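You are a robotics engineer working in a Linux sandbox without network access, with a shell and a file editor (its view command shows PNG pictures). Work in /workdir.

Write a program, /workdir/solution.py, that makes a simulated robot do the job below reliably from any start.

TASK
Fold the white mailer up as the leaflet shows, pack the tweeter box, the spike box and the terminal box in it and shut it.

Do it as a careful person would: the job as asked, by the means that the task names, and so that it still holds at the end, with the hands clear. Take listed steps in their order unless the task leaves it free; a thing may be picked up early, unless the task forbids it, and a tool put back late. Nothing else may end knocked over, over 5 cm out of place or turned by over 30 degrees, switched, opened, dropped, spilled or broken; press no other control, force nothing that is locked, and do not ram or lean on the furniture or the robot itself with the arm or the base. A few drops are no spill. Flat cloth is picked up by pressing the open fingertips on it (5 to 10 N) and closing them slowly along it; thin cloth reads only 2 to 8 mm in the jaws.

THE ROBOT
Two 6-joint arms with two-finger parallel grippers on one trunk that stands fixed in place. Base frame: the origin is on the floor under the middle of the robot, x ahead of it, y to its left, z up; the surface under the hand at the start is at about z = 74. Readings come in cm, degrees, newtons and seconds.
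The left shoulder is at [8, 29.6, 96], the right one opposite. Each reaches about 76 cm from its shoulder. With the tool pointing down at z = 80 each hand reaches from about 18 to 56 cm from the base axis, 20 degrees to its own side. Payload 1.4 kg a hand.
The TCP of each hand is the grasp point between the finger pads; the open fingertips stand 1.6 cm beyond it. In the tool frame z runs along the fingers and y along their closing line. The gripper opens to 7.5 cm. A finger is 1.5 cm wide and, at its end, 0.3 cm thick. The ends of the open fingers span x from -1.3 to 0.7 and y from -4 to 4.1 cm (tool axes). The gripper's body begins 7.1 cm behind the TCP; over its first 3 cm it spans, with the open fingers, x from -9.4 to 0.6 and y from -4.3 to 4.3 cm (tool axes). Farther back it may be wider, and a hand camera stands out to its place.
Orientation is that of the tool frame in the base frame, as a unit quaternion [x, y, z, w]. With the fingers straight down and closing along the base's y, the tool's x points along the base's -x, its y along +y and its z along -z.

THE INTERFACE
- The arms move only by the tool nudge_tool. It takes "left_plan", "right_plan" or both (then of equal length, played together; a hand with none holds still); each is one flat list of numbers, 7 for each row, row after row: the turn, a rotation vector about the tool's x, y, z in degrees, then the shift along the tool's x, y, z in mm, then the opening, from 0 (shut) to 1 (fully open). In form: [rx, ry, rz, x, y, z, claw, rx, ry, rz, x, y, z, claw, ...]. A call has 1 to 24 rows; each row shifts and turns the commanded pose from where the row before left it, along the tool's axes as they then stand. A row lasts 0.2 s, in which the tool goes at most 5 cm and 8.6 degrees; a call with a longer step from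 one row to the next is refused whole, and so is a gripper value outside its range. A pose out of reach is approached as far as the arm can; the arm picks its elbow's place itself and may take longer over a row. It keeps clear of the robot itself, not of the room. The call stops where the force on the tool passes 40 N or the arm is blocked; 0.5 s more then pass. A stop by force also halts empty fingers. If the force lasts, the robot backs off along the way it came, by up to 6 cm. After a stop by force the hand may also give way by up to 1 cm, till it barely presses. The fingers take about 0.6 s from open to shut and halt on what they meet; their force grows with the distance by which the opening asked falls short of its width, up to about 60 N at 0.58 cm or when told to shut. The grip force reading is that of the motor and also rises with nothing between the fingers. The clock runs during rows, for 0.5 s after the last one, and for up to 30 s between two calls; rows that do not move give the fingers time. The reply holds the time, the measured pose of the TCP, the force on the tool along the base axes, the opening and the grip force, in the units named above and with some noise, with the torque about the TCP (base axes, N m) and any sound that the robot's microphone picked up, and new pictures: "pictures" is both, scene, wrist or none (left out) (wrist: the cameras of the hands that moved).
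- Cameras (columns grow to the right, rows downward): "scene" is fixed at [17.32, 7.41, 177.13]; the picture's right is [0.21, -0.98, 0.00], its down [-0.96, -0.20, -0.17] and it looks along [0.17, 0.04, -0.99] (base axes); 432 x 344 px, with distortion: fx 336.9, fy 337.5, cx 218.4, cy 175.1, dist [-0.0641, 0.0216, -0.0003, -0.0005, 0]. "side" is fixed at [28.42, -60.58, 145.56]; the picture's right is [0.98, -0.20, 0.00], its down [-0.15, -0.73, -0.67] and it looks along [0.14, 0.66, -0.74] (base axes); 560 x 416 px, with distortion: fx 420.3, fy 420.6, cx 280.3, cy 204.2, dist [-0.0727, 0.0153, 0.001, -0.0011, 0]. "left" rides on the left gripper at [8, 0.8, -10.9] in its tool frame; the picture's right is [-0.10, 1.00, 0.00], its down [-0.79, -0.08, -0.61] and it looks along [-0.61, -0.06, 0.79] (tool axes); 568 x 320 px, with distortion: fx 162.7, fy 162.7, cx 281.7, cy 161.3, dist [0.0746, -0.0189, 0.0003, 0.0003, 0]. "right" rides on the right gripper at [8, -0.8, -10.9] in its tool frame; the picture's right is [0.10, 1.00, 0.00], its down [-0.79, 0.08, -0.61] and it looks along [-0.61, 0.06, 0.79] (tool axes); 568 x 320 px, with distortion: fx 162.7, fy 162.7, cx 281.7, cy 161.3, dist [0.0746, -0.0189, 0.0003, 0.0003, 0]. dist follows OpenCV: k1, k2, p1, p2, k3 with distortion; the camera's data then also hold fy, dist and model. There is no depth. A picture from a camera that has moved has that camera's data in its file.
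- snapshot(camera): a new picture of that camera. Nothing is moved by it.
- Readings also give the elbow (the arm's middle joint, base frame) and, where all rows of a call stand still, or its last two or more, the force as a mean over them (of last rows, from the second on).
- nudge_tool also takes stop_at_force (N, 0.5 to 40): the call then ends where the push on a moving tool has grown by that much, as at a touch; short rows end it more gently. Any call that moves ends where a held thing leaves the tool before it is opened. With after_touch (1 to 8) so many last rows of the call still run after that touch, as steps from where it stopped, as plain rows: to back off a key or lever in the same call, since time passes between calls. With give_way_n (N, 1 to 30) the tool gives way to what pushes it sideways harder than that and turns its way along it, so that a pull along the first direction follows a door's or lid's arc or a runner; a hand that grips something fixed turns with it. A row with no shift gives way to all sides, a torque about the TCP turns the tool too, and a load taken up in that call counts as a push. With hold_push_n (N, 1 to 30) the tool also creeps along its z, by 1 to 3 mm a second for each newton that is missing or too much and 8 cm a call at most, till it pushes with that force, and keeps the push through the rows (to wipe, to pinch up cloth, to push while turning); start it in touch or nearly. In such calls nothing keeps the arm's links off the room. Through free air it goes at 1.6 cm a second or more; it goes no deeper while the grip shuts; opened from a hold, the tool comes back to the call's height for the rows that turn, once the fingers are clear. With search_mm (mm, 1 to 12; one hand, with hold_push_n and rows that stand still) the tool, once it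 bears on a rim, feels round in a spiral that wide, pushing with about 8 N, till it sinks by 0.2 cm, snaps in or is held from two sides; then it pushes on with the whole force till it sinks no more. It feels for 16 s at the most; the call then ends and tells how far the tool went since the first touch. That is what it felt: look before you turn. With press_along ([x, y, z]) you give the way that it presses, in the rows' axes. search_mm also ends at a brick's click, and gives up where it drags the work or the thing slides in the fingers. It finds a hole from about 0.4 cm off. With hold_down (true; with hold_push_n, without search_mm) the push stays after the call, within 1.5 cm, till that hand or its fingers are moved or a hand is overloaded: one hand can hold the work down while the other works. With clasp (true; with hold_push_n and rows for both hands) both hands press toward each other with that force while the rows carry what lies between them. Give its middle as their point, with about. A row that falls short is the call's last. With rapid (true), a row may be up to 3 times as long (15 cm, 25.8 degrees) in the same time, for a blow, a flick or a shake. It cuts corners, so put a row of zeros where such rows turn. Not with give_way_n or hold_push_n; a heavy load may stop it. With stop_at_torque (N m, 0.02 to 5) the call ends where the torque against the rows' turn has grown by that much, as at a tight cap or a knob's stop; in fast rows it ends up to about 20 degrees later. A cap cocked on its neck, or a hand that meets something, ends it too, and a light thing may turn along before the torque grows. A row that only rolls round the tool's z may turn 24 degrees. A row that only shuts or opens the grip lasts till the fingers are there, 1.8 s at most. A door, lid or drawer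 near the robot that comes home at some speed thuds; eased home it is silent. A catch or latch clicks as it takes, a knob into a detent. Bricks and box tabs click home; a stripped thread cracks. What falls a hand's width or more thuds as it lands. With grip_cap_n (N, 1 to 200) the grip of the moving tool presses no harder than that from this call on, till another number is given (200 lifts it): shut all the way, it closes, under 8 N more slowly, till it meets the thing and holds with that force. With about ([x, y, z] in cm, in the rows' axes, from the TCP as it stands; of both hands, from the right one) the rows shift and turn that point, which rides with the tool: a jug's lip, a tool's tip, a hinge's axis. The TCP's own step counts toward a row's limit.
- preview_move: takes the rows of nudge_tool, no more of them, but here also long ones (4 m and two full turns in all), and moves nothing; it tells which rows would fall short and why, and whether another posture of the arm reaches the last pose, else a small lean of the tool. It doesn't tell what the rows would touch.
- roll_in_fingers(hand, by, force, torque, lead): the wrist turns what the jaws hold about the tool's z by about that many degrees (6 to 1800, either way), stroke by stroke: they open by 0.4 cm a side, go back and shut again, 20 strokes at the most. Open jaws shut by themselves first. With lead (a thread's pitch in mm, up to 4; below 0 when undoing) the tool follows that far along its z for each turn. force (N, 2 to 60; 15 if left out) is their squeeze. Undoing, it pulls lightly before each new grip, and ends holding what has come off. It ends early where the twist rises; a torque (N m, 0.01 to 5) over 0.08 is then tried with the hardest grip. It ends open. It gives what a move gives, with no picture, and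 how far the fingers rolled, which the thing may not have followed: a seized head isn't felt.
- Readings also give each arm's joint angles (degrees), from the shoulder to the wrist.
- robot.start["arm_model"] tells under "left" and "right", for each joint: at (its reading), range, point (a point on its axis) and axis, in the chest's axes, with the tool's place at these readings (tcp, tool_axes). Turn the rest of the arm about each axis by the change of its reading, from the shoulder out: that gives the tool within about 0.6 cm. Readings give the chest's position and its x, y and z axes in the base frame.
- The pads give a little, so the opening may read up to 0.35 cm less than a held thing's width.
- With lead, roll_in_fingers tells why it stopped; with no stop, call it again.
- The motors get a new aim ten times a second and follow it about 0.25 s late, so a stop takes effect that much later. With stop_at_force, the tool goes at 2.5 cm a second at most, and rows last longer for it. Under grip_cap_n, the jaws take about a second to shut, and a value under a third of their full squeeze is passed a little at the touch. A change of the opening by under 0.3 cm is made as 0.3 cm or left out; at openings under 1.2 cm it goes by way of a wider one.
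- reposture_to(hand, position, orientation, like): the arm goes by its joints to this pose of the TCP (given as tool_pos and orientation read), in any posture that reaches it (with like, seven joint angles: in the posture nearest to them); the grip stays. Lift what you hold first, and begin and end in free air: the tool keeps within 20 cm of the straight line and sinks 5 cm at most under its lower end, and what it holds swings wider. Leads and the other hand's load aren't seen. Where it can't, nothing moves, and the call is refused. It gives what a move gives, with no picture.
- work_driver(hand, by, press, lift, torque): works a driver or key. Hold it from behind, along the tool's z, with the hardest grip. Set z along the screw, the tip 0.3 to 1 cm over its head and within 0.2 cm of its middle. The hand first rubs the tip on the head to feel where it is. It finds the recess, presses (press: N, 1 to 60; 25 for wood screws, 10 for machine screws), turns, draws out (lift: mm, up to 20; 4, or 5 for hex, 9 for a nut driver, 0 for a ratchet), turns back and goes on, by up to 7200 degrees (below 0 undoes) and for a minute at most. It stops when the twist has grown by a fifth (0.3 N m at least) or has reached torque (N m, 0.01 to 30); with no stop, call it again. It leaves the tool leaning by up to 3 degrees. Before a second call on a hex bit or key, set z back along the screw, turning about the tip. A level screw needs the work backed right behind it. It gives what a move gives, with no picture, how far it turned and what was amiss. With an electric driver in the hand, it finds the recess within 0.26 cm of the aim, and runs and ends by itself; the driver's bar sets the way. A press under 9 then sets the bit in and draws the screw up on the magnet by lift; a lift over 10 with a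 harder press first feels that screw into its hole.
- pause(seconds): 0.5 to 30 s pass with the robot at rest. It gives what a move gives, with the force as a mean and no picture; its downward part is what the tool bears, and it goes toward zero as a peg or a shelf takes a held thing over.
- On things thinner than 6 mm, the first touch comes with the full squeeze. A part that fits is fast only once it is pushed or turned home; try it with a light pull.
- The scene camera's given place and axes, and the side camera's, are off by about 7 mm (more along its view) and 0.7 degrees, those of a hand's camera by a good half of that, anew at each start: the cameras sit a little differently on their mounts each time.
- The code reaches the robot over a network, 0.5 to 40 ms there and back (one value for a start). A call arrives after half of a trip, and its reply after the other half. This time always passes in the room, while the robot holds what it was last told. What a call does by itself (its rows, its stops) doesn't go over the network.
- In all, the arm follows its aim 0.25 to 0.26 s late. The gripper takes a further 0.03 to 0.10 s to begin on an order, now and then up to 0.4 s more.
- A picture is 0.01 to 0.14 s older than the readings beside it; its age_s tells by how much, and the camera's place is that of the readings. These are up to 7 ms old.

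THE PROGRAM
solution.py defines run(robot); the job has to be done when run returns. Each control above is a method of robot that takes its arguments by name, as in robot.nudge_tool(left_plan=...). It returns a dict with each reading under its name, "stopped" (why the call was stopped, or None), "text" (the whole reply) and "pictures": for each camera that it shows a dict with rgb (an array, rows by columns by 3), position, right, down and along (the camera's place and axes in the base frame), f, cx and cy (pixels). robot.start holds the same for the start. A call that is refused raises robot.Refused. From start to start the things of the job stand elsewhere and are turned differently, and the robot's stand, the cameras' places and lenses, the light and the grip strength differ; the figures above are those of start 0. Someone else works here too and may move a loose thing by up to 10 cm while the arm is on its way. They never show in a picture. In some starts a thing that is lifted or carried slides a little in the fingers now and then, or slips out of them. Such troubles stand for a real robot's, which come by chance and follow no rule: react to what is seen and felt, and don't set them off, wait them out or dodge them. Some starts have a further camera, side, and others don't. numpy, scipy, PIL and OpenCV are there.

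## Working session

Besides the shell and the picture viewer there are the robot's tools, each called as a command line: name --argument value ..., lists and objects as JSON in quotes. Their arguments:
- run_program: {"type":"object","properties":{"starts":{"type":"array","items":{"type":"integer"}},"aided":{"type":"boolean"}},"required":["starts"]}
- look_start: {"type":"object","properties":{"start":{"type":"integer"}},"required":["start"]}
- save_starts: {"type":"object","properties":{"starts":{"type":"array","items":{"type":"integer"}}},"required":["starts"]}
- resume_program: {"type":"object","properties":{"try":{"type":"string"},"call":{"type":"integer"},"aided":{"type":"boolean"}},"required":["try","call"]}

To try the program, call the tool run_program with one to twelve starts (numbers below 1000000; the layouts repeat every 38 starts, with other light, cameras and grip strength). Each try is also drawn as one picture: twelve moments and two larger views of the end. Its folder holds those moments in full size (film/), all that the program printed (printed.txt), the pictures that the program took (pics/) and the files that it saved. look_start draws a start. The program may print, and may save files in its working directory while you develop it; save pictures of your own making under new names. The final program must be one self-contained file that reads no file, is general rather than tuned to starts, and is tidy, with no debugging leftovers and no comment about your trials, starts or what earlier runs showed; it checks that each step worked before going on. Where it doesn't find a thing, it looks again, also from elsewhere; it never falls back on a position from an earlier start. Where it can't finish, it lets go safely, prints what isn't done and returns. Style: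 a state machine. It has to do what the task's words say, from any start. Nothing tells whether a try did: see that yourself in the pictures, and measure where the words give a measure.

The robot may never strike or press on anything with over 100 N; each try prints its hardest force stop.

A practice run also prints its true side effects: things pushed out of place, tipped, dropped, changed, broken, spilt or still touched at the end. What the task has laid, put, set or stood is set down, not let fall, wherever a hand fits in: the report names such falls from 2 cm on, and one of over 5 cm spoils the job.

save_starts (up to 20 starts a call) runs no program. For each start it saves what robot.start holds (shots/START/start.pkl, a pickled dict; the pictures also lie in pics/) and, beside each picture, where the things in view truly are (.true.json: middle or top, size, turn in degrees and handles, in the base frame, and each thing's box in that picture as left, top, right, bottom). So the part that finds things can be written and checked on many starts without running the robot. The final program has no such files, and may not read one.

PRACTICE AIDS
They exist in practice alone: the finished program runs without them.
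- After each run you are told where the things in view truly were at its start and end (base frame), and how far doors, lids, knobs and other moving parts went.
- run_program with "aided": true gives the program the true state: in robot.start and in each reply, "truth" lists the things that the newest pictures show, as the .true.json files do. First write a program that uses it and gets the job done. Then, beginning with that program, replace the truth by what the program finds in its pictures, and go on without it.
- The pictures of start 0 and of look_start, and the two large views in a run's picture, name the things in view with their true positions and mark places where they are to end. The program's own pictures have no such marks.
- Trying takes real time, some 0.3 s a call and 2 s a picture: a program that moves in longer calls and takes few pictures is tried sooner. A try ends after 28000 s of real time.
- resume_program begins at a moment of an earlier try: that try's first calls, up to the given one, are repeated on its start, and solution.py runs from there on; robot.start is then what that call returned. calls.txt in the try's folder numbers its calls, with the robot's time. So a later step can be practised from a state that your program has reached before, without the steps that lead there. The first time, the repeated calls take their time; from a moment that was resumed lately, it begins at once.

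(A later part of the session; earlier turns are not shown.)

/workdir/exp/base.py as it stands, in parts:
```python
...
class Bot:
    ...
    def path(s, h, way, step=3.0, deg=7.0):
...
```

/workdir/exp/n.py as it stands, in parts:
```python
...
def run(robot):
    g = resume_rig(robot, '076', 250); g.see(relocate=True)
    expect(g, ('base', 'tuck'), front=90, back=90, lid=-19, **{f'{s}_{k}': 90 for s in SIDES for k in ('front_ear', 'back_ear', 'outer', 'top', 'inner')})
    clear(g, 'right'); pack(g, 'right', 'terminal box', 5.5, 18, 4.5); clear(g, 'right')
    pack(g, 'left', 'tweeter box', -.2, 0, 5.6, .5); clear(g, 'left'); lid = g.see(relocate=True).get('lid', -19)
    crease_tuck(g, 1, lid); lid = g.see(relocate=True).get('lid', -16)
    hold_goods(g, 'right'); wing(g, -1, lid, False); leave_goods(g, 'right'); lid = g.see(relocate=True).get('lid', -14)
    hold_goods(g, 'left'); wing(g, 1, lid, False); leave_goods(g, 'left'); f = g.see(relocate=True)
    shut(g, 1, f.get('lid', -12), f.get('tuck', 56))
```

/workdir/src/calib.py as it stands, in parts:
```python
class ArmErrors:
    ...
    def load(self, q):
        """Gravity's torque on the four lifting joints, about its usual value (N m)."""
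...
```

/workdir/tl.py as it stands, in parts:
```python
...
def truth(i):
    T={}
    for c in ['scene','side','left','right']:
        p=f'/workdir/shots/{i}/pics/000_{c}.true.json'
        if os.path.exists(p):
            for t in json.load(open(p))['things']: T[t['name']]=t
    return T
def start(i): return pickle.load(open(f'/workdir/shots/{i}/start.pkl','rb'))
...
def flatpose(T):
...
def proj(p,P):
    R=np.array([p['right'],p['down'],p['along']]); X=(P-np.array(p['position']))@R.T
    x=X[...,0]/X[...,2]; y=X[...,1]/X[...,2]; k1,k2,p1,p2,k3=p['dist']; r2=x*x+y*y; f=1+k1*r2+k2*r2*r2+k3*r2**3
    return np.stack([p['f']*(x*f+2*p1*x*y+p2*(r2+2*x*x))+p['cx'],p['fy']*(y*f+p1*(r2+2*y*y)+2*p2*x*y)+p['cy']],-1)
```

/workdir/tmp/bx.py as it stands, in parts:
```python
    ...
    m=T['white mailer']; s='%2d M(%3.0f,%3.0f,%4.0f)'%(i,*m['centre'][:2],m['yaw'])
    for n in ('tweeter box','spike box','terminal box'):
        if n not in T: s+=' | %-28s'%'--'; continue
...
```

View /workdir/tmp/a.png

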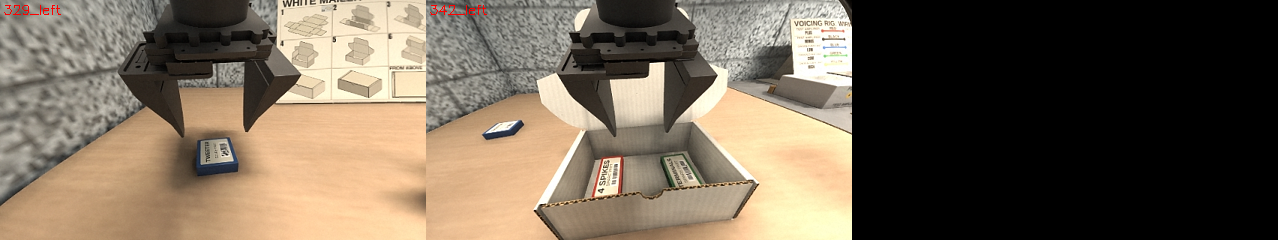

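```bash
cd /workdir; ls -la src exp tmp | head -120; cat src/calib.py; cat exp/drag.py exp/f1.py; cat mock.py mk.sh tl.py
```

```text
exp:
total 216
drwxr-xr-x  2 agent agent 4096 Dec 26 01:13 .
drwxr-xr-x 10 agent agent 4096 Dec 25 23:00 ..
-rw-r--r--  1 agent agent 3151 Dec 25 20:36 base.py
-rw-r--r--  1 agent agent 3855 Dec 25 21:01 base2.py
-rw-r--r--  1 agent agent 8109 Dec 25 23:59 dev.py
-rw-r--r--  1 agent agent 2523 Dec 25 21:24 drag.py
-rw-r--r--  1 agent agent 1566 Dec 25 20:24 e1.py
-rw-r--r--  1 agent agent  668 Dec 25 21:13 e10.py
-rw-r--r--  1 agent agent  712 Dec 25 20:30 e2.py
-rw-r--r--  1 agent agent  967 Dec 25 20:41 e3.py
-rw-r--r--  1 agent agent 1054 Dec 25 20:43 e4.py
-rw-r--r--  1 agent agent 1022 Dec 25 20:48 e5.py
-rw-r--r--  1 agent agent 1087 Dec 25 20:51 e6.py
-rw-r--r--  1 agent agent 1469 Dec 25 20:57 e7.py
-rw-r--r--  1 agent agent 1683 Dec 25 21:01 e8.py
-rw-r--r--  1 agent agent  751 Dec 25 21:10 e9.py
-rw-r--r--  1 agent agent  327 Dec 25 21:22 f1.py
-rw-r--r--  1 agent agent 1141 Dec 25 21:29 f2.py
-rw-r--r--  1 agent agent 1572 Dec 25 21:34 f3.py
-rw-r--r--  1 agent agent 1384 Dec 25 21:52 f4.py
-rw-r--r--  1 agent agent  880 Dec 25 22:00 f5.py
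-rw-r--r--  1 agent agent 1518 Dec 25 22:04 f6.py
-rw-r--r--  1 agent agent 1286 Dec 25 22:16 f7.py
-rw-r--r--  1 agent agent  381 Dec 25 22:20 f8.py
-rw-r--r--  1 agent agent 1635 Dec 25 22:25 f9.py
-rw-r--r--  1 agent agent 1305 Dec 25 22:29 g1.py
-rw-r--r--  1 agent agent 1230 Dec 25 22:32 g2.py
-rw-r--r--  1 agent agent 3023 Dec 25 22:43 g3.py
-rw-r--r--  1 agent agent 2084 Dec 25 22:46 g4.py
-rw-r--r--  1 agent agent 1547 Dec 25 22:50 g5.py
-rw-r--r--  1 agent agent 2190 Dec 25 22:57 g6.py
-rw-r--r--  1 agent agent 1670 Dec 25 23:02 g7.py
-rw-r--r--  1 agent agent 1200 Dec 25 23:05 g8.py
-rw-r--r--  1 agent agent 5622 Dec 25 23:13 h.py
-rw-r--r--  1 agent agent  276 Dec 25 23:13 h1.py
-rw-r--r--  1 agent agent 7196 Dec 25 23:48 i.py
-rw-r--r--  1 agent agent  904 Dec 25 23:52 i1.py
-rw-r--r--  1 agent agent 2883 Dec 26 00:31 j.py
-rw-r--r--  1 agent agent  307 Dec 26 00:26 j1.py
-rw-r--r--  1 agent agent  766 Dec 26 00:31 k.py
-rw-r--r--  1 agent agent  737 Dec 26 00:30 k1.py
-rw-r--r--  1 agent agent 5091 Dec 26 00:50 l.py
-rw-r--r--  1 agent agent  704 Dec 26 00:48 l1.py
-rw-r--r--  1 agent agent 2740 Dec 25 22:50 lib.py
-rw-r--r--  1 agent agent 4809 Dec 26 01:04 m.py
-rw-r--r--  1 agent agent  806 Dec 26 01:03 m1.py
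-rw-r--r--  1 agent agent 1013 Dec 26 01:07 m2.py
-rw-r--r--  1 agent agent 3536 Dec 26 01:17 n.py
-rw-r--r--  1 agent agent 1868 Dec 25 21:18 p1.py

src:
total 36
drwxr-xr-x  2 agent agent 4096 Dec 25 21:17 .
drwxr-xr-x 10 agent agent 4096 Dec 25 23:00 ..
-rw-r--r--  1 agent agent 3134 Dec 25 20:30 calib.py
-rw-r--r--  1 agent agent 7212 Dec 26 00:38 kin.py
-rw-r--r--  1 agent agent 2724 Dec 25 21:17 mailer.py
-rw-r--r--  1 agent agent 9750 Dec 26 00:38 rig.py

tmp:
total 31612
drwxr-xr-x  3 agent agent     4096 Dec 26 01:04 .
drwxr-xr-x 10 agent agent     4096 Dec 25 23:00 ..
-rw-r--r--  1 agent agent   357990 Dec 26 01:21 a.png
-rw-r--r--  1 agent agent     2135 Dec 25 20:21 avg.py
-rw-r--r--  1 agent agent   730481 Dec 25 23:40 b.png
-rw-r--r--  1 agent agent     1133 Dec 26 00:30 bx.py
-rw-r--r--  1 agent agent     3999 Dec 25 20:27 cal.py
-rw-r--r--  1 agent agent     1739 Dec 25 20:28 cal2.py
-rw-r--r--  1 agent agent 15346900 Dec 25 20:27 cal28.pkl
-rw-r--r--  1 agent agent     1917 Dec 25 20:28 cal3.py
-rw-r--r--  1 agent agent      558 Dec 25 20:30 cal4.py
-rw-r--r--  1 agent agent     4758 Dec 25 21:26 ck_A.pkl
-rw-r--r--  1 agent agent     4814 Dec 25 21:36 ck_H.pkl
-rw-r--r--  1 agent agent     1144 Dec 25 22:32 gap.py
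-rw-r--r--  1 agent agent     1638 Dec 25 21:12 grip.py
-rw-r--r--  1 agent agent      727 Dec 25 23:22 heel.py
-rw-r--r--  1 agent agent      816 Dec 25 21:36 kfit.py
-rw-r--r--  1 agent agent      737 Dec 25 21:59 lg.py
-rw-r--r--  1 agent agent  2247422 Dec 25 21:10 log.pkl
-rw-r--r--  1 agent agent  3218824 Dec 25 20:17 m0.png
-rw-r--r--  1 agent agent  3256093 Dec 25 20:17 m12.png
-rw-r--r--  1 agent agent  3185867 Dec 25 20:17 m24.png
-rw-r--r--  1 agent agent   549114 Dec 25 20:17 m36.png
drwxr-xr-x  2 agent agent     4096 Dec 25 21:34 mock
-rw-r--r--  1 agent agent      992 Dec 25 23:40 palm.py
-rw-r--r--  1 agent agent     3220 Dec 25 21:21 probe.py
-rw-r--r--  1 agent agent      881 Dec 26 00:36 rch.py
-rw-r--r--  1 agent agent      858 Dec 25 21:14 rect.py
-rw-r--r--  1 agent agent  3360128 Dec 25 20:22 ref.npy
-rw-r--r--  1 agent agent      616 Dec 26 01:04 t1.py
-rw-r--r--  1 agent agent     1252 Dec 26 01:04 t2.py
-rw-r--r--  1 agent agent      565 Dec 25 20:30 x28.pkl


class ArmErrors:
    """Where the tool truly is for given motor readings: joint offsets, mount, sag and play, learnt from pictures."""
    MASSES = (1.47, 0.98, 0.47, 0.37, 0.7)
    OFFSET, SHIFT, TILT, SAG, PLAY = slice(0, 6), slice(6, 9), slice(9, 11), slice(11, 15), slice(15, 17)
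    CAMERA = slice(17, 23)
    MEAN = np.array([0.0] * 11 + [0.04, 0.12, 0.35, 0.5] + [0.12, 0.15] + [0.0] * 6)
    SPREAD = np.array([2.0] * 6 + [1.2] * 3 + [0.7] * 2 + [0.04, 0.06, 0.25, 0.4] + [0.1] * 2 + [0.3] * 3 + [0.3] * 3)

    def __init__(self, kin):
        self.kin = kin
        self.x = self.MEAN.copy()
        self.views = []

    def load(self, q):
        """Gravity's torque on the four lifting joints, about its usual value (N m)."""
        kin, L = self.kin, self.kin.links(q)
        p = kin.points
        centres = np.array([apply(L[1], (p[1] + p[2]) / 2), apply(L[2], (p[2] + p[3]) / 2), apply(L[3], p[4]),
                            apply(L[4], p[5]), apply(L[5] @ kin.tool, [-4.4, 0, -9])])
        out = np.zeros(4)
        for j in range(1, 5):
            lever = np.array(self.MASSES[j - 1:]) @ (centres[j - 1:] - apply(L[j], p[j]))
            axis = L[j][:3, :3] @ kin.axes[j]
            out[j - 1] = 0.0981 * (lever[0] * axis[1] - lever[1] * axis[0])
        return out - [9.0, 4.8, 0.0, 0.0]

    def predict(self, x, q, load):
        q = q + x[self.OFFSET]
        q[1:5] += x[self.SAG] * load
        q[3:5] += x[self.PLAY] * np.tanh(load[2:] / 0.1)
        mount = twist(np.r_[np.radians(x[self.TILT]), 0, x[self.SHIFT]], self.kin.points[0])
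        return mount @ self.kin.forward(q)

    def true(self, read):
        """The true tool pose for a pose as read."""
        q = self.kin.solve(read)[0]
        return self.predict(self.x, q, self.load(q)) @ inverse(self.kin.forward(q)) @ read

    def read(self, true):
        """The reading at which the tool truly has this pose."""
        read = true
        for _ in range(3):
            read = read @ inverse(self.true(read)) @ true
        return read

    def mounted(self, x, camera_in_tool):
        c = x[self.CAMERA]
        return camera_in_tool @ twist(np.r_[np.radians(c[:3]), c[3:]])

    def camera(self, read, camera_as_read):
        return self.true(read) @ self.mounted(self.x, inverse(read) @ camera_as_read)

    def add_view(self, read, camera_as_read, camera_true):
        q = self.kin.solve(read)[0]
        self.views.append((q, self.load(q), inverse(self.kin.forward(q)) @ read,
                           inverse(read) @ camera_as_read, camera_true))

    def misfit(self, x):
        out = []
        for q, load, rest, camera_in_tool, seen in self.views:
            tool = self.predict(x, q, load) @ rest
            D = inverse(tool) @ seen @ inverse(self.mounted(x, camera_in_tool))
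            out.append(np.r_[D[:3, 3] / 0.07, np.degrees(cv2.Rodrigues(D[:3, :3])[0].ravel()) / 0.15])
        return np.array(out)

    def fit(self):
        self.x = least_squares(lambda x: np.r_[self.misfit(x).ravel(), (x - self.MEAN) / self.SPREAD],
                               self.x, loss="soft_l1", f_scale=2.0, max_nfev=12).x
def level_pose(x, y, yaw): return frame(turn(Z, yaw), [x, y, 74.0])
def yaw_of(T): return math.degrees(math.atan2(T[1, 0], T[0, 0]))
def pressing(g, hand, point, lean=15):
    out = unit(g.arms[hand].outward(point) + [0, SIDES[hand], 0]); return standing(point, aimed(leaning(out, lean), -out))
def drag(g, M, goal, edge=22.3):
    spots = np.array([(x, y, CARD) for x in np.arange(-24, 25, 1.0) for y in np.arange(-12, 31, 1.0)])
    depth = np.array([depth_inside(o, spots) for o in OUTLINES.values()]); size = np.array([np.linalg.norm(o - o.mean(0), axis=1).mean() for o in OUTLINES.values()])[depth.argmax(0)]
    spots, size = spots[depth.max(0) > 1.6], size[depth.max(0) > 1.6]
    path = [blend(M, goal, s) for s in np.linspace(0, 1, 5)]
    P = np.array([apply(T, spots) for T in path])
    good = {}
    for h in HANDS:
        r = np.linalg.norm((P - g.arms[h].kin.points[0])[..., :2], axis=2)
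        good[h] = np.minimum(np.minimum(52 - r.max(0), r.min(0) - 24), 2 * (P[..., 0].min(0) - max(edge + 1, 26)))
    sep = (P[:, :, None, 1] - P[:, None, :, 1]).min(0)
    score = np.minimum(np.minimum(np.minimum(good['left'][:, None], good['right'][None, :]), sep - 14), 2) - 5 * (size[:, None] + size) / (np.linalg.norm(spots[:, None] - spots, axis=2) + 1)
    i, j = np.unravel_index(score.argmax(), score.shape); print('spots', spots[i], spots[j], score.max())
    g.work = np.eye(4); K = dict(zip(HANDS, (i, j)))
    W = {h: shifted(pressing(g, h, P[2, k]), *(P[0, k] - P[2, k])) for h, k in K.items()}
    g.travel({h: shifted(W[h], z=4) for h in HANDS}, 0)
    g.move({h: shifted(W[h], z=-.3) for h in HANDS}, step=1.0)
    for h in HANDS: g.show('down', h)
    n = int(max(np.linalg.norm(P[-1, k] - P[0, k]) for k in K.values()) / 1.2) + 2
    Ts = [M] * 4 + [blend(M, goal, s) for s in np.linspace(0, 1.0, min(n, 20))]
    push = dict(hold_push_n=4, press_along=[float(v) for v in W['left'][:3, :3].T @ -Z])
    g.move({h: [shifted(W[h], *(apply(T, spots[k]) - P[0, k] - [0, 0, .3])) for T in Ts] for h, k in K.items()}, **push)
    for _ in range(2):
        miss = {h: (P[-1, k] - g.tip(h)) * [1, 1, 0] for h, k in K.items()}
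        for h in HANDS: g.show('end', h); print('   miss', miss[h])
        if max(np.linalg.norm(m) for m in miss.values()) < 1: break
        g.move({h: shifted(g.aim(h), *miss[h]) for h in HANDS}, step=1, **push)
    g.move({h: shifted(g.aim(h), *((g.tip(h) - apply(g.aim(h), [0, 0, TIP])) * [1, 1, 0] + [0, 0, 7])) for h in HANDS}, step=2)
    for h in HANDS: g.show('up', h)
def run(robot):
    g = dev_rig(robot); g.see(relocate=True); M = g.work
    for k, goal in enumerate([level_pose(35, 0, -45), level_pose(36, -3, 0), level_pose(36, -3, 0)]):
        drag(g, M, goal); g.work = goal; g.see(relocate=True); M = goal if MOCK else g.work
        if abs(yaw_of(M)) < 5: break
    checkpoint(g, 'A')
"""offline kinematic stand-in for the robot: python3 mock.py START [log.pkl]"""
import sys, pickle, os, numpy as np
from scipy.spatial.transform import Rotation as Rot
sys.path.insert(0,'/workdir'); import solution as S, tl
class Mock:
    class Refused(Exception): pass
    def __init__(s, st):
        s.st=st; s.start=tl.start(st); s.r={k:v for k,v in s.start.items() if k not in('arm_model',)}; s.r['text']=''
        s.T={h:S.frame(Rot.from_quat(s.r[h+'_orientation']).as_matrix(),s.r[h+'_tool_pos']) for h in S.HANDS}
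        s.r['truth']=list(tl.truth(st).values()); s.calls=0
    def nudge_tool(s, left_plan=None, right_plan=None, **o):
        s.r['stopped']=None; s.calls+=1
        for h,p in zip(S.HANDS,(left_plan,right_plan)):
            if p is None: continue
            p=np.reshape(p,(-1,7)); assert len(p)<=24
            if 'stop_at_force' in o: p=p[:max(1,len(p)//2)]; s.r['stopped']='the force on the tool changed by as much as was asked'
            for row in p:
                assert np.linalg.norm(row[:3])<=8.6 and np.linalg.norm(row[3:6])<=50, row
                s.T[h]=s.T[h]@S.frame(Rot.from_rotvec(np.radians(row[:3])).as_matrix(),row[3:6]/10); s.r[h+'_opening']=7.5*row[6]
            s.r[h+'_tool_pos']=list(s.T[h][:3,3]); s.r[h+'_orientation']=list(Rot.from_matrix(s.T[h][:3,:3]).as_quat())
        s.r['time_s']+=.5+.2*len(p if p is not None else np.reshape(left_plan,(-1,7)))
        return dict(s.r)
    def snapshot(s,camera): return dict(s.r)
    def pause(s,seconds): return dict(s.r)
os.makedirs('/workdir/tmp/mock',exist_ok=True); os.chdir('/workdir/tmp/mock'); m=Mock(int(sys.argv[1])); S.run(m); print('mock done',m.calls,'calls',m.r['time_s'])
#!/bin/bash
cd /workdir; cat "$@" > solution.py; python3 -m py_compile solution.py
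import json,os,pickle,numpy as np,cv2
def truth(i):
    T={}
    for c in ['scene','side','left','right']:
        p=f'/workdir/shots/{i}/pics/000_{c}.true.json'
        if os.path.exists(p):
            for t in json.load(open(p))['things']: T[t['name']]=t
    return T
def start(i): return pickle.load(open(f'/workdir/shots/{i}/start.pkl','rb'))
from scipy.spatial.transform import Rotation as Rot
LOC={'front wall':(0,-5.9),'back wall':(0,5.9),'lid':(0,13.22),'tuck flap':(0,24.66)}
CEN={'front wall':(0,-9.52),'back wall':(0,9.57),'lid':(0,18.96),'tuck flap':(0,27.99)}
for s,n in((-1,'left'),(1,'right')):
    LOC.update({n+' front ear':(s*9.99,-9.63),n+' back ear':(s*9.99,9.63),n+' outer wall':(s*10.33,0),n+' wall top':(s*17.63,0),n+' inner wall':(s*18.31,0),n+' lid wing':(s*9.22,18.78)})
    CEN.update({n+' front ear':(s*12.64,-9.42),n+' back ear':(s*12.64,9.42),n+' outer wall':(s*14.0,0),n+' wall top':(s*17.985,0),n+' inner wall':(s*21.91,0),n+' lid wing':(s*11.94,18.93)})
def flatpose(T):
    A=[(0,0)];B=[T['white mailer']['centre'][:2]]
    for n in LOC:
        t=T.get('white mailer '+n)
        if t: A+=[LOC[n],CEN[n]];B+=[t['pivot'][:2],t['centre'][:2]]
    A=np.array(A);B=np.array(B);a=A-A.mean(0);b=B-B.mean(0)
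    th=np.arctan2((a[:,0]*b[:,1]-a[:,1]*b[:,0]).sum(),(a*b).sum())
    R=np.array([[np.cos(th),-np.sin(th)],[np.sin(th),np.cos(th)]])
    return np.r_[B.mean(0)-R@A.mean(0),th]
def proj(p,P):
    R=np.array([p['right'],p['down'],p['along']]); X=(P-np.array(p['position']))@R.T
    x=X[...,0]/X[...,2]; y=X[...,1]/X[...,2]; k1,k2,p1,p2,k3=p['dist']; r2=x*x+y*y; f=1+k1*r2+k2*r2*r2+k3*r2**3
    return np.stack([p['f']*(x*f+2*p1*x*y+p2*(r2+2*x*x))+p['cx'],p['fy']*(y*f+p1*(r2+2*y*y)+2*p2*x*y)+p['cy']],-1)
```

```bash
cd /workdir && cat tmp/cal.py tmp/cal2.py tmp/cal3.py tmp/cal4.py; cat exp/e1.py; ls runs | head -20; python3 -c "
import pickle,numpy as np; np.set_printoptions(precision=2,suppress=True,linewidth=200)
print(pickle.load(open('tmp/x28.pkl','rb')))"
```

```text
import sys; sys.path[:0]=['/workdir','/workdir/src']
from tl import *; from kin import *
from scipy.ndimage import map_coordinates
from scipy.optimize import least_squares
np.set_printoptions(precision=2,suppress=True,linewidth=170)
SEG=[[(1.2,-13.15),(9.9,-13.15)],[(10.4,-12.93),(12.7,-12.8)],[(12.8,-12.8),(15.3,-11.4)],[(15.35,-11.3),(15.35,-6.7)],[(15.7,-6.02),(17.4,-6.02)],[(18.4,-5.6),(25.2,-5.3)],[(25.3,-5.2),(25.3,-4.5)],[(25.5,-4.1),(25.5,-2.2)],[(25.3,-1.7),(25.3,1.7)],[(25.5,2.2),(25.5,4.1)],[(25.2,5.3),(18.4,5.6)],[(17.4,6.02),(15.7,6.02)],[(15.35,6.7),(15.35,11.3)],[(15.3,11.4),(12.8,12.8)],[(12.2,14.6),(13.55,15.8)],[(13.55,15.8),(15.45,18.3)],[(15.5,18.5),(15.5,21.6)],[(15.4,21.75),(9.5,23.85)],[(8.7,25.2),(8.7,29)],[(6.4,31.3),(0,31.3)]]
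def samples(SEG,d=.5):
    P=[];N=[];I=[]
    for k,(a,b) in enumerate(SEG):
        a=np.array(a);b=np.array(b);L=np.linalg.norm(b-a);n=max(1,int(L/d));t=(b-a)/L
        for j in range(n):
            p=a+(b-a)*(j+.5)/n
            for s in(1,-1): P.append([s*p[0],p[1],0]);N.append([s*t[1],-t[0],0]);I.append(k+(j+.5)/n)
    return np.array(P),np.array(N),np.array(I)
P0,N0,I0=samples(SEG)
def camT(p): return frame(Rot.from_matrix(np.array([p['right'],p['down'],p['along']]).T).as_matrix(),p['position'])
def pj(p,C,P):
    X=apply(inverse(C),P); z=np.maximum(X[:,2],1)
    x=X[:,0]/z; y=X[:,1]/z; k1,k2,p1,p2,k3=p['dist']; r2=np.minimum(x*x+y*y,4.2); f=1+k1*r2+k2*r2*r2
    return np.stack([p['f']*(x*f+2*p1*x*y+p2*(r2+2*x*x))+p['cx'],p['fy']*(y*f+p1*(r2+2*y*y)+2*p2*x*y)+p['cy']],-1)
def fit(p,M,C):
    im=p['rgb'].astype(np.float32); H,W=im.shape[:2]
    P=apply(M,P0);N=N0@M[:3,:3].T
    for L in (22,14,8,4,3):
        u=pj(p,C,P); t=pj(p,C,P+.1*np.cross(Z,N))-u; o=pj(p,C,P+.1*N)-u
        n=np.c_[t[:,1],-t[:,0]]; n/=np.linalg.norm(n,axis=1)[:,None]+1e-9; n*=np.sign((n*o).sum(1))[:,None]
        s=np.arange(-L-3,L+3.1,.5); q=u[:,None]+n[:,None]*s[None,:,None]
        pr=np.stack([map_coordinates(im[...,c],[q[...,1],q[...,0]],order=1,cval=np.nan) for c in range(3)],-1)
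        ch=(pr[...,0]-pr[...,2])/(pr[...,0]+pr[...,2]+1)
        B=pr[...,2]; g=(B[:,4:-8]-B[:,8:-4]); ok=(ch[:,12:]-ch[:,:-12]>.06)&(B[:,:-12]>B[:,12:]*1.15)&(pr[:,12:,0]>.45*pr[:,:-12,0])
        g=np.nan_to_num(g*ok); k=g.argmax(1); r=np.arange(len(k)); good=g[r,k]>10
        off=np.zeros(len(k))
        for i in np.where(good)[0]:
            w=np.clip(g[i,max(0,k[i]-3):k[i]+4]-.5*g[i,k[i]],0,None); off[i]=(w*s[6:-6][max(0,k[i]-3):k[i]+4]).sum()/w.sum()
        tg=(u+n*off[:,None])[good]; nn=n[good]
        f=lambda x:((pj(p,twist(x,C[:3,3])@C,P[good])-tg)*nn).sum(1)
        res=least_squares(f,np.zeros(6),loss='cauchy',f_scale=L/8,x_scale=[.03]*3+[1]*3); C=twist(res.x,C[:3,3])@C
    sc=(o*n).sum(1)[good]*10
    J=res.jac; cov=np.linalg.inv(J.T@J+1e-6*np.eye(6))*.3**2
    return C,res.fun,good,sc,np.sqrt(np.diag(cov))
if __name__=='__main__':
  log=pickle.load(open(sys.argv[1]+'/log.pkl','rb')); st=int(sys.argv[1].split('start')[1])
  x,y,a=flatpose(truth(st)); M=frame(turn(Z,np.degrees(a)),[x,y,74.28])
  E=[];out=[]
  for tag,r,pics,cmd in log:
    if tag not in pics: continue
    p=pics[tag]; C0=camT(p); C,res,good,sc,sd=fit(p,M,C0)
    m=np.abs(res)<1.5
    if tag in HANDS:
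        T=frame(Rot.from_quat(r[tag+'_orientation']).as_matrix(),r[tag+'_tool_pos']); Tt=C@inverse(C0)@T
        q=np.array(r[tag+'_joint angles'])[Kinematics.USED]
        print(tag,good.sum(),'%.2f'%np.median(np.abs(res)),q.round(),'dp',Tt[:3,3]-T[:3,3],'rot base',np.degrees(rotvec(Tt[:3,:3]@T[:3,:3].T)),'sd %.2f'%sd[3:].max())
        E+=list(zip(I0[good][m],(-res/sc)[m])); out.append((tag,q,T,C0,C,sd,r))
    else: print(tag,good.sum(),np.median(np.abs(res)),C[:3,3]-C0[:3,3],np.degrees(rotvec(C[:3,:3]@C0[:3,:3].T)))
  E=np.array(E)
  for k in range(len(SEG)):
    e=E[(E[:,0]>k)&(E[:,0]<k+1)]; print(SEG[k],len(e),np.array([np.median(e[e[:,0]<=k+.5,1]),np.median(e[e[:,0]>=k+.5,1])]))
  pickle.dump(out,open(f'/workdir/tmp/cal{st}.pkl','wb'))
import sys; sys.path[:0]=['/workdir','/workdir/src']
from tl import *; from kin import *
from scipy.optimize import least_squares
np.set_printoptions(precision=2,suppress=True,linewidth=170)
st=int(sys.argv[1]); D=pickle.load(open(f'/workdir/tmp/cal{st}.pkl','rb')); s=start(st)
def grav(k,q):
    L=k.links(q); T=L[-1]@k.tool
    pts=[apply(L[1],(k.points[1]+k.points[2])/2),apply(L[2],(k.points[2]+k.points[3])/2),apply(L[3],k.points[4]),apply(L[4],k.points[5]),apply(T,[-4.4,0,-9])]
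    ms=[1.47,.98,.47,.37,.7]; out=[]
    for j in range(6):
        a=L[j][:3,:3]@k.axes[j]; p=apply(L[j],k.points[j])
        out.append(sum(np.cross(c-p,-9.81*m*Z)@a/100 for i,(c,m) in enumerate(zip(pts,ms)) if i+1>=j))
    return np.array(out)
for h in HANDS:
    k=Kinematics(s['arm_model'][h],frame(None,[0,0,96])); d=[x for x in D if x[0]==h]
    Q=[k.solve(x[2])[0] for x in d]; G=np.array([grav(k,q) for q in Q])
    def err(x,i,extra=0):
        _,q,T,C0,C,sd,r=d[i]; q=Q[i]
        dq=x[:6]+extra
        if len(x)>12: dq=dq+x[12:18]*G[i]
        Tt=k.forward(q+dq)@inverse(k.forward(q))@T; Cp=Tt@inverse(T)@C0@twist(np.r_[np.radians(x[6:9]),x[9:12]])
        A=inverse(C0)@T; Tm=C@A; Tp=Cp@A
        return np.r_[Tm[:3,3]-Tp[:3,3],np.degrees(rotvec(C[:3,:3]@Cp[:3,:3].T))]
    W=np.array([1,1,1,.5,.5,.5])*10
    for n in (12,18):
        res=least_squares(lambda x:np.r_[np.concatenate([err(x,i)*W for i in range(len(d))]),x[:6]/2,x[6:12]/.3,x[12:]/1],np.zeros(n))
        E=np.array([err(res.x,i) for i in range(len(d))]); print(h,res.x,'rms',np.sqrt((E**2).mean(0)))
    for i in range(len(d)):
        e=least_squares(lambda e:np.r_[err(res.x,i,e)*W,e/2],np.zeros(6)).x
        print(e,'dq',np.sign(Q[i]-Q[i-1]).astype(int),'G',G[i][1:])
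exec(open('/workdir/tmp/cal2.py').read().split('for h in HANDS')[0])
import itertools
SD={'off':np.ones(6)*2,'cam':np.array([.3]*6),'bshift':np.ones(3),'btilt':np.ones(2),'scale':np.ones(6)*2,'grav':np.ones(6),'len':np.ones(2)*.5,'back':np.ones(6)*.5,'gsign':np.ones(6)*.5}
for h in HANDS:
    k=Kinematics(s['arm_model'][h],frame(None,[0,0,96])); d=[x for x in D if x[0]==h]
    Q=[k.solve(x[2])[0] for x in d]; G=np.array([grav(k,q) for q in Q]); Gm=G-G.mean(0)
    for extra in ([],['bshift'],['btilt'],['scale'],['len'],['back'],['bshift','btilt'],['bshift','btilt','back'],['bshift','btilt','scale'],['bshift','btilt','grav'],['bshift','btilt','gsign'],['bshift','btilt','len']):
        names=['off','cam']+extra; sd=np.concatenate([SD[n] for n in names])
        def un(x):
            o={n:np.zeros(len(SD[n])) for n in SD};i=0
            for n in names: o[n]=x[i:i+len(SD[n])]; i+=len(SD[n])
            return o
        def err(x,i):
            o=un(x); _,q,T,C0,C,_,r=d[i]; q=Q[i]
            dq=o['off']+o['scale']*np.radians(q-k.at)+o['grav']*Gm[i]+o['back']*np.sign(Q[i]-Q[i-1])+o['gsign']*np.tanh(G[i]/.1)
            L=k.links(q+dq); Tt=L[-1]@k.tool@inverse(k.forward(q))@T
            Tt[:3,3]+=o['len'][0]*L[1][:3,:3]@unit(k.points[2]-k.points[1])+o['len'][1]*L[2][:3,:3]@unit(k.points[3]-k.points[2])
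            Tt=twist(np.r_[np.radians(o['btilt']),0,o['bshift']],k.points[0])@Tt
            Cp=Tt@inverse(T)@C0@twist(np.r_[np.radians(o['cam'][:3]),o['cam'][3:]])
            A=inverse(C0)@T; Tm=C@A; Tp=Cp@A
            return np.r_[Tm[:3,3]-Tp[:3,3],np.degrees(rotvec(C[:3,:3]@Cp[:3,:3].T))]
        W=np.array([1,1,1,.5,.5,.5])*10
        res=least_squares(lambda x:np.r_[np.concatenate([err(x,i)*W for i in range(len(d))]),x/sd],np.zeros(len(sd)))
        E=np.array([err(res.x,i) for i in range(len(d))]); o=un(res.x); print(h,'rms',np.sqrt((E**2).mean(0)),*[f'{n}{o[n]}' for n in names])
import sys; sys.path[:0]=['/workdir']
from tl import *
exec(open('/workdir/src/kin.py').read()+open('/workdir/src/calib.py').read())
np.set_printoptions(precision=2,suppress=True,linewidth=170)
st=int(sys.argv[1]); D=pickle.load(open(f'/workdir/tmp/cal{st}.pkl','rb')); s=start(st); o={}
for h in HANDS:
    e=ArmErrors(Kinematics(s['arm_model'][h],frame(None,[0,0,96])))
    for x in D:
        if x[0]==h: e.add_view(x[2],x[3],x[4])
    e.fit(); print(e.x, np.sqrt((e.misfit(e.x)**2).mean(0))); o[h]=e.x
pickle.dump(o,open(f'/workdir/tmp/x{st}.pkl','wb'))
def run(robot):
    b = Bot(robot)
    rng = np.random.default_rng(1)
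    park = {'left': tool([25, 48, 98], -Z, -X), 'right': tool([25, -48, 98], -Z, -X)}
    b.go(left=park['left'], right=park['right'], step=4)
    b.keep('scene', b.snap('scene')); b.keep('side', b.snap('side'))
    for h, sg in (('left', 1), ('right', -1)):
        n = 0
        while n < 14:
            p = np.array([rng.uniform(26, 48), sg * rng.uniform(-12, 24), rng.uniform(80, 92)])
            R = turn(Z, rng.uniform(-110, 110)) @ turn(Y, rng.uniform(-30, 40)) @ turn(X, rng.uniform(-25, 25))
            T = frame(R, [0, 0, 0]) @ tool([0, 0, 0], -Z, -X); T[:3, 3] = p
            cam = apply(T, [8, 0, -10.9]); al = T[:3, :3] @ np.array([-.61, 0, .79])
            hit = cam + al * (74 - cam[2]) / min(al[2], -.1)
            if np.linalg.norm(hit[:2] - [42, 2]) > 18 or cam[0] < 20: continue
            if min(b.kin[h].solve(t)[1] for t, g in b.path(h, [T])) < 3: continue
            if min(apply(t, [[-9.4, 4, -7], [-9.4, -4, -7], [0, 4, 2], [0, -4, 2], [9, 0, -10]])[:, 2].min() for t, g in b.path(h, [T])) < 77: continue
            r = b.go(**{h: [(T, n % 2), (T, n % 2, 2)]}, pics='wrist'); b.keep(h, r); n += 1
            print(h, b.q(h), gap(T, b.pose(h)))
        T = tool([36, sg * 15, 92], -Z, -X)
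        b.go(**{h: [T, park[h]]})
    b.go(left=(tool([40, 10, 85], -Z, -X), 0), right=(tool([40, -8, 88], [0, .5, -1], -Y), 1))
    b.keep('g1', b.snap('right')); b.keep('g1', b.snap('side'))
    b.go(left=(tool([40, 10, 85], -Z, Y), 0))
    b.keep('g2', b.snap('right'))
003_start0
004_start28
005_start28
006_start28
007_start28
008_start28
009_start28
010_start28
011_start28
012_start28
013_start28
014_start28
015_start28
016_start28
017_start28
018_start28
019_start28
020_start28
021_start28
022_start28
{'left': array([ 0.36, -0.2 ,  1.37,  2.42,  1.09, -1.9 ,  1.64, -0.54, -0.57, -0.22, -1.2 ,  0.05,  0.13,  0.31,  0.59,  0.11,  0.08, -0.18, -0.16, -0.11,  0.11,  0.29, -0.47]), 'right': array([ 0.32,  0.27,  0.81, -0.78,  0.86,  1.34, -0.11,  0.23,  0.09,  0.03, -1.05,  0.05,  0.12,  0.4 ,  0.7 ,  0.12,  0.15, -0.16, -0.12, -0.14,  0.35,  0.13,  0.08])}
```

```bash
cd /workdir && cat tmp/rect.py && python3 - <<'E'
import cv2,numpy as np,tl
for part,rng in enumerate((range(0,20),range(20,38))):
    ims=[]
    for i in rng:
        s=tl.start(i); im=s['pictures']['scene']['rgb'][...,::-1].copy(); im=cv2.resize(im,(384,300)); cv2.putText(im,'%d %s'%(i,'S' if 'side' in s['pictures'] else ''),(3,16),0,.6,(0,0,255),2); ims.append(im)
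    while len(ims)%5: ims.append(ims[0]*0)
    cv2.imwrite(f'tmp/s{part}.png',np.vstack([np.hstack(ims[k:k+5]) for k in range(0,len(ims),5)]))
s=tl.start(3); print({k:(v if k!='rgb' else v.shape) for k,v in s['pictures']['left'].items()}); print(s.keys())
E
```

```text
import sys; sys.path.insert(0,'/workdir')
import tl,numpy as np,cv2
S=2.6; ims=[]
for i in map(int,sys.argv[1:]):
    p=tl.start(i)['pictures']['scene']
    v,u=np.meshgrid(np.arange(92,0,-1/S),np.arange(65,-65,-1/S),indexing='ij')
    q=tl.proj(p,np.stack([v,u,0*u+74],-1)).astype(np.float32)
    im=cv2.remap(np.ascontiguousarray(p['rgb'][...,::-1]),q[...,0],q[...,1],cv2.INTER_LINEAR)
    for x in (20,40,60,80):
        cv2.line(im,(0,int((92-x)*S)),(im.shape[1],int((92-x)*S)),(0,255,255),1); cv2.putText(im,str(x),(0,int((92-x)*S)),0,.35,(0,0,255))
    for y in (-30,0,30): cv2.line(im,(int((65-y)*S),0),(int((65-y)*S),im.shape[0]),(255,255,0),1)
    cv2.putText(im,str(i),(20,16),0,.6,(0,0,255),2); ims.append(im)
while len(ims)%4: ims.append(ims[0]*0)
cv2.imwrite('/workdir/tmp/a.png',np.vstack([np.hstack(ims[k:k+4]) for k in range(0,len(ims),4)]))
{'position': array([ 24.67,  23.07, 106.07]), 'right': array([0.0929, 0.9957, 0.0074]), 'down': array([ 0.7827, -0.0777,  0.6177]), 'along': array([ 0.6156, -0.0516, -0.7864]), 'f': 162.7, 'cx': 281.7, 'cy': 161.3, 'fy': 162.7, 'dist': array([ 0.0746, -0.0189,  0.0003,  0.0003,  0.    ]), 'model': 'radial', 'age_s': 0.027, 'rgb': (320, 568, 3)}
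dict_keys(['stopped', 'text', 'time_s', 'left_tool_pos', 'left_orientation', 'left_force', 'left_torque', 'left_opening', 'left_grasp_force', 'left_joint angles', 'left_elbow', 'right_tool_pos', 'right_orientation', 'right_force', 'right_torque', 'right_opening', 'right_grasp_force', 'right_joint angles', 'right_elbow', 'chest position', 'chest axes', 'pictures', 'arm_model'])
```

View /workdir/tmp/s0.png

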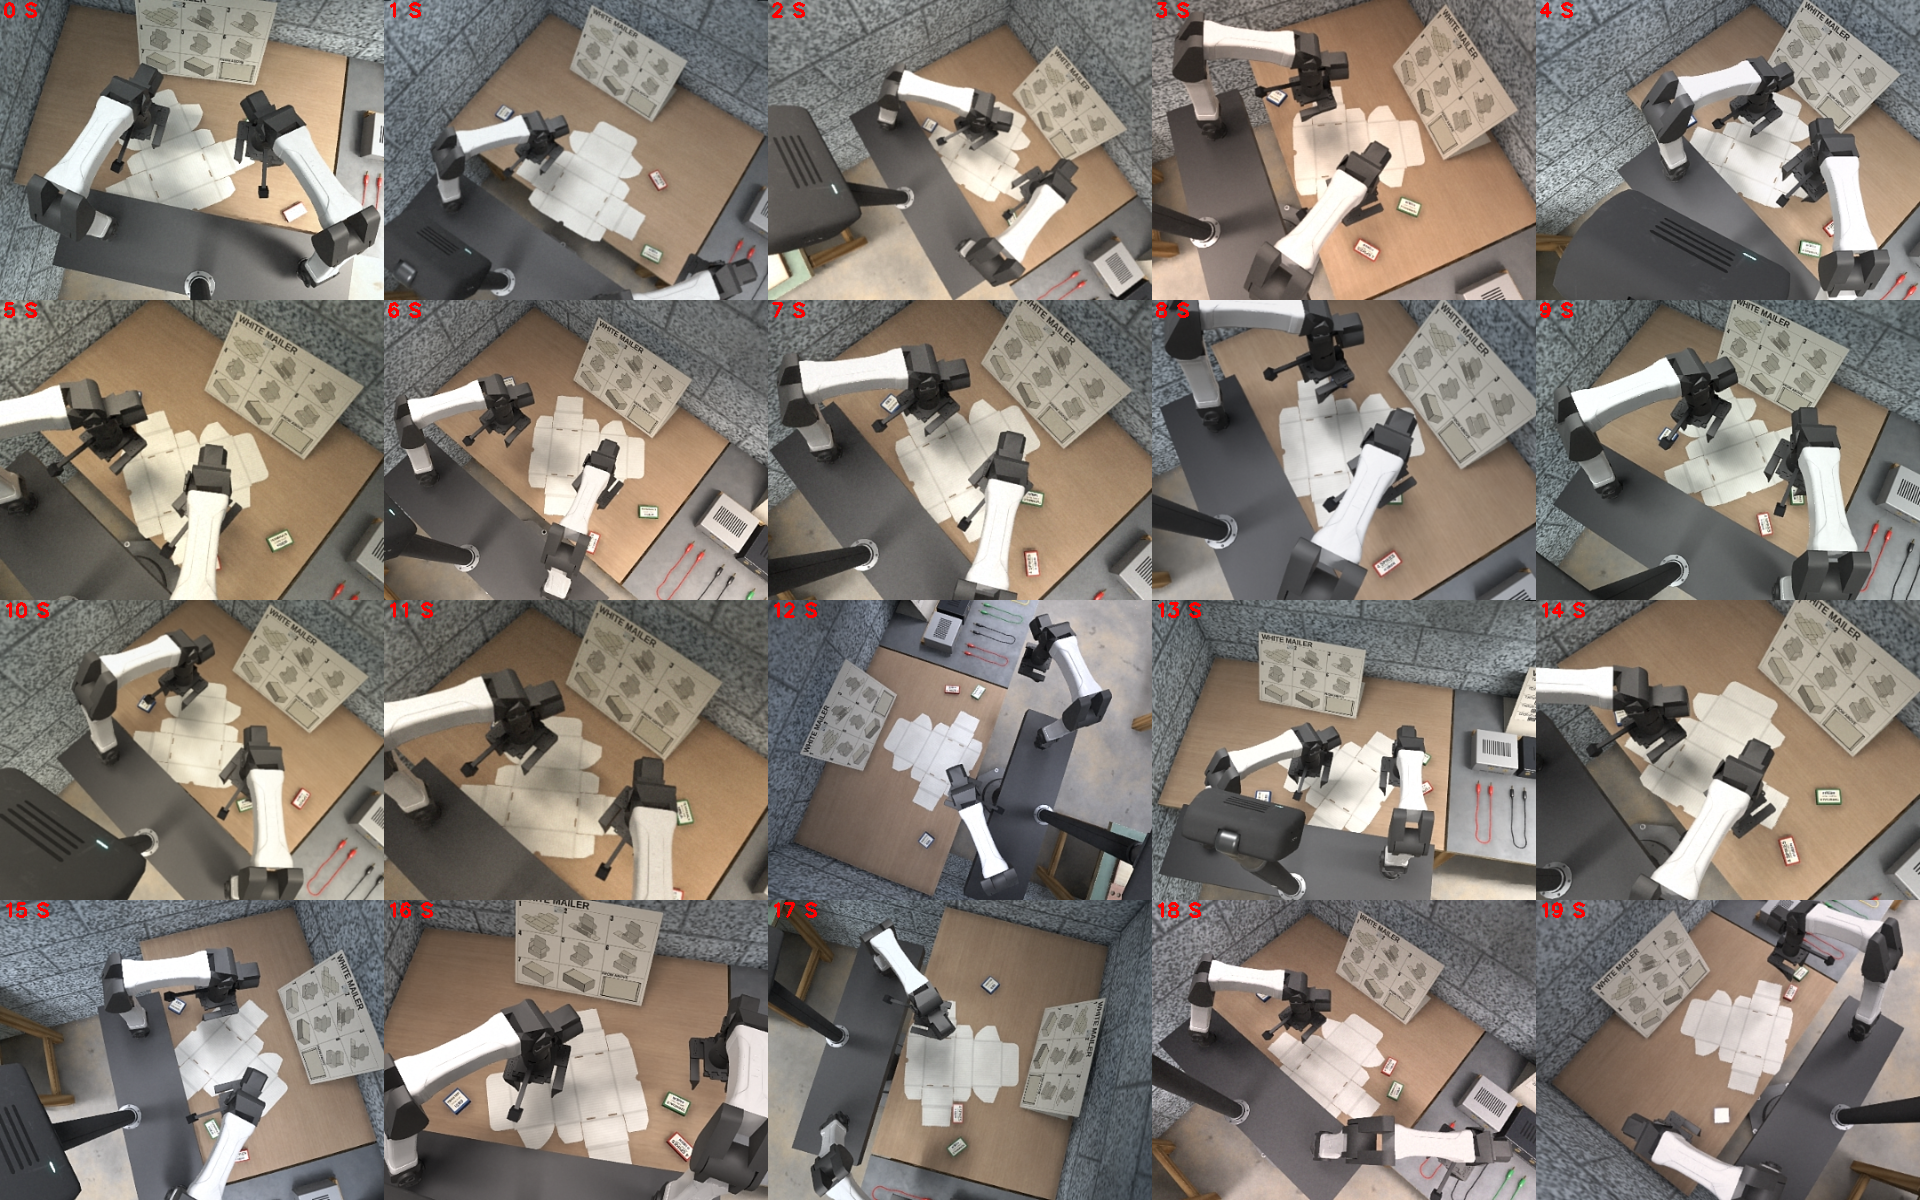

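```bash
cd /workdir && cat > tmp/rect.py <<'E'
import sys; sys.path.insert(0,'/workdir')
import tl,numpy as np,cv2
S=2.2; ims=[]
for i in map(int,sys.argv[1:]):
    p=tl.start(i)['pictures']['scene']
    v,u=np.meshgrid(np.arange(95,0,-1/S),np.arange(85,-85,-1/S),indexing='ij')
    q=tl.proj(p,np.stack([v,u,0*u+74],-1)).astype(np.float32)
    im=cv2.remap(np.ascontiguousarray(p['rgb'][...,::-1]),q[...,0],q[...,1],cv2.INTER_LINEAR)
    for x in (20,40,60,80):
        cv2.line(im,(0,int((95-x)*S)),(im.shape[1],int((95-x)*S)),(0,255,255),1); cv2.putText(im,str(x),(0,int((95-x)*S)),0,.35,(0,0,255))
    for y in (-60,-30,0,30,60): cv2.line(im,(int((85-y)*S),0),(int((85-y)*S),im.shape[0]),(255,255,0),1)
    for n,c in (('tweeter box',(255,0,0)),('spike box',(0,0,255)),('terminal box',(0,255,0))):
        t=tl.truth(i).get(n)
        if t: cv2.circle(im,(int((85-t['centre'][1])*S),int((95-t['centre'][0])*S)),10,c,1)
    cv2.putText(im,str(i),(20,16),0,.6,(0,0,255),2); ims.append(im)
while len(ims)%5: ims.append(ims[0]*0)
cv2.imwrite('/workdir/tmp/a.png',np.vstack([np.hstack(ims[k:k+5]) for k in range(0,len(ims),5)]))
E
python3 tmp/rect.py $(seq 0 37); python3 - <<'E'
import tl,numpy as np
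for i in range(38):
    T=tl.truth(i); x,y,a=tl.flatpose(T); o=[]
    for n in ('tweeter box','spike box','terminal box'):
        t=T.get(n); o.append('%5.0f%5.0f%5.0f'%(*t['centre'][:2],t['yaw']) if t else ' '*15)
    s=tl.start(i)
    print('%2d'%i,'%5.0f%5.0f%6.0f'%(x,y,np.degrees(a)),'|','|'.join(o),np.round(s['left_tool_pos']),np.round(s['right_tool_pos']),np.round(s['pictures']['scene']['position']),'S' if 'side' in s['pictures'] else '')
print(set(n for i in range(38) for n in tl.truth(i) if 'mailer' not in n))
E
```

```text
 0    27   13   -57 |    38   43 -129|   22  -27  129|   49   -9 -101 [32. 24. 97.] [33. -7. 95.] [ 17.   7. 177.] S
 1    36   -2   -86 |    47   43    3|   58  -23 -118|   33  -36   98 [31. 13. 95.] [ 24. -48. 102.] [  9. -22. 216.] S
 2    30   -2   -64 |    20   25   29|   49  -33   45|   29  -31 -102 [27.  4. 99.] [ 32. -23.  98.] [ 14. -13. 179.] S
 3    39   15  -106 |    28   42  126|   37  -21  128|   55  -14  136 [33. 22. 95.] [32. -8. 95.] [ 28. -24. 177.] S
 4    30   17   -65 |    23   47   83|   35  -18   -5|   23  -18  125 [31. 25. 95.] [27.  1. 98.] [  4.   1. 178.] S
 5    39    8  -120 |    53   38  130|   28  -18  -36|   48  -29  -24 [29. 17. 99.] [32. -9. 95.] [ 24. -17. 173.] S
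 6    48    3  -144 |    55   42  -30|   27  -28   19|   49  -36  -52 [ 30.  14. 102.] [ 35. -19.  95.] [ 14. -33. 207.] S
 7    31    6  -103 |    30   35 -170|   30  -35   53|   44  -20  127 [30. 15. 99.] [ 31. -11.  95.] [ 21. -13. 181.] S
 8    31   13  -109 |    47   32   55|   30  -28    5|   40  -11  -29 [33. 21. 95.] [ 32. -10.  95.] [ 19. -23. 168.] S
 9    36    3   -39 |    31   29   -1|   21  -17 -139|   36  -22 -149 [ 31.  13. 100.] [ 30. -14.  98.] [ 11. -10. 172.] S
10    31   12   -53 |    31   41 -165|   46  -29 -173|   30  -16  153 [34. 26. 95.] [26. -9. 99.] [ 11.  -7. 178.] S
11    28   11   -55 |    40   40  118|   31  -30  115|   53  -21 -131 [ 28.  18. 100.] [ 31. -12.  95.] [ 15. -14. 175.] S
12    44   -9   -97 |    40   30 -109|   54  -44   16|   41  -47 -104 [27.  2. 97.] [ 20. -52. 102.] [ 34.  -3. 187.] S
13    37  -13   -25 |    26   20    8|   39  -39  129|   53  -38 -115 [27. -0. 95.] [ 28. -28.  98.] [-13. -19. 211.] S
14    42    2   -70 |    34   32  -23|   46  -31   64|   65  -27  140 [32. 10. 95.] [ 36. -16.  95.] [ 29. -27. 178.] S
15    33   17  -148 |    22   40  135|   30  -25   -4|   23  -13  -76 [ 28.  27. 103.] [27. -4. 97.] [ 21.   1. 182.] S
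16    39  -10    19 |    28   28  -34|   24  -36   51|   36  -34   71 [27.  2. 99.] [ 36. -37.  95.] [  5. -12. 179.] S
17    33    2   -78 |    45   38   63|   46  -16  -76|   49  -29 -127 [ 26.  10. 102.] [ 33. -52.  95.] [ 46. -17. 219.] S
18    26  -10   -88 |    38   36  179|   47  -28   13|   41  -36   15 [27.  1. 95.] [ 26. -59.  95.] [  7. -38. 181.] S
19    38  -13   -70 |    30   23  128|   37  -37  -83|   39  -48  -96 [31. 37. 95.] [ 38. -34.  95.] [ 24.  25. 176.] S
20    43    3   -96 |    39   44 -133|   55  -19  -92|   65  -34  180 [35. 19. 95.] [ 26. -47.  95.] [ 20. -22. 184.] S
21    27   14  -122 |    34   54 -172|   24  -19  -10|   52  -22 -167 [29. 26. 99.] [27. -2. 95.] [ -2.  -8. 213.] S
22    33   -0   -83 |    29   45 -101|   30  -32   34|   48  -27  146 [ 30.  13. 100.] [ 30. -15. 100.] [  2. -24. 215.] S
23    51   17    42 |    42   53   56|   51  -19   72|   63   -6  -98 [30. 25. 95.] [ 30. -41.  95.] [  6.  -8. 223.] S
24    29   11   -94 |    24   39  -47|   40  -29 -136|   53  -22   88 [32. 22. 98.] [32. -9. 95.] [  4. -33. 211.] S
25    29   -4  -102 |    32   35  160|   30  -37  110|   57  -39  147 [27.  3. 98.] [ 32. -23.  98.] [ 70. -10. 180.] S
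26    27   10   -94 |    25   43   -5|   33  -31  -93|   36  -17   94 [37. 26. 95.] [ 31. -11.  95.] [ 16. -13. 185.] S
27    30    6   -99 |    42   37  -43|   31  -33 -104|   40  -21    5 [ 26.   9. 102.] [ 31. -12.  98.] [ 72.   5. 171.] S
28    35    2   -90 |    50   35   11|   59  -24   80|   42  -30   43 [32. 10. 95.] [ 32. -54.  95.] [ 17. -31. 178.] S
29    36   11   -60 |    51   41 -130|   42  -21 -147|   29  -29 -124 [34. 19. 95.] [ 26.  -9. 102.] [ 14. -19. 179.] S
30    41   -1   -81 |    61   22  -71|   72  -34 -118|   61  -31 -124 [26.  7. 98.] [ 32. -22. 100.] [ 62. -25. 178.] S
31    28    4  -106 |    29   37  -47|   45  -23 -129|   60  -20 -107 [ 31.  13. 101.] [ 31. -13. 101.] [ 10. -32. 206.] S
32    39    1  -132 |    50   32  -29|   38  -29 -127|   24  -42  110 [36. 48. 95.] [ 33. -22.  95.] [  5.  16. 185.] S
33    40    7  -111 |    28   41  -69|   36  -23  -70|   45  -22 -100 [29. 16. 99.] [32. -8. 95.] [ 22. -15. 179.] S
34    45   -4  -113 |    42   24   70|   57  -36  -53|   46  -34   25 [27.  3. 97.] [ 33. -22. 101.] [ 39. -31. 178.] S
35    30    2   -98 |    36   40   35|   21  -27  122|   33  -39  -33 [32. 10. 95.] [ 33. -22.  95.] [  4. -20. 215.] S
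36    33    1  -125 |    40   32  -81|   24  -31  -56|   59  -39  -37 [ 26.   8. 101.] [ 33. -21.  99.] [ 44. -20. 219.] S
37    35    8   -59 |    50   45 -126|   43  -30  -66|   58  -12 -157 [ 29.  16. 101.] [ 31. -13.  98.] [ 11.   4. 212.] S
{'red plug', 'red lead', 'terminal box', 'spike box', 'test amplifier', 'tweeter box'}
```

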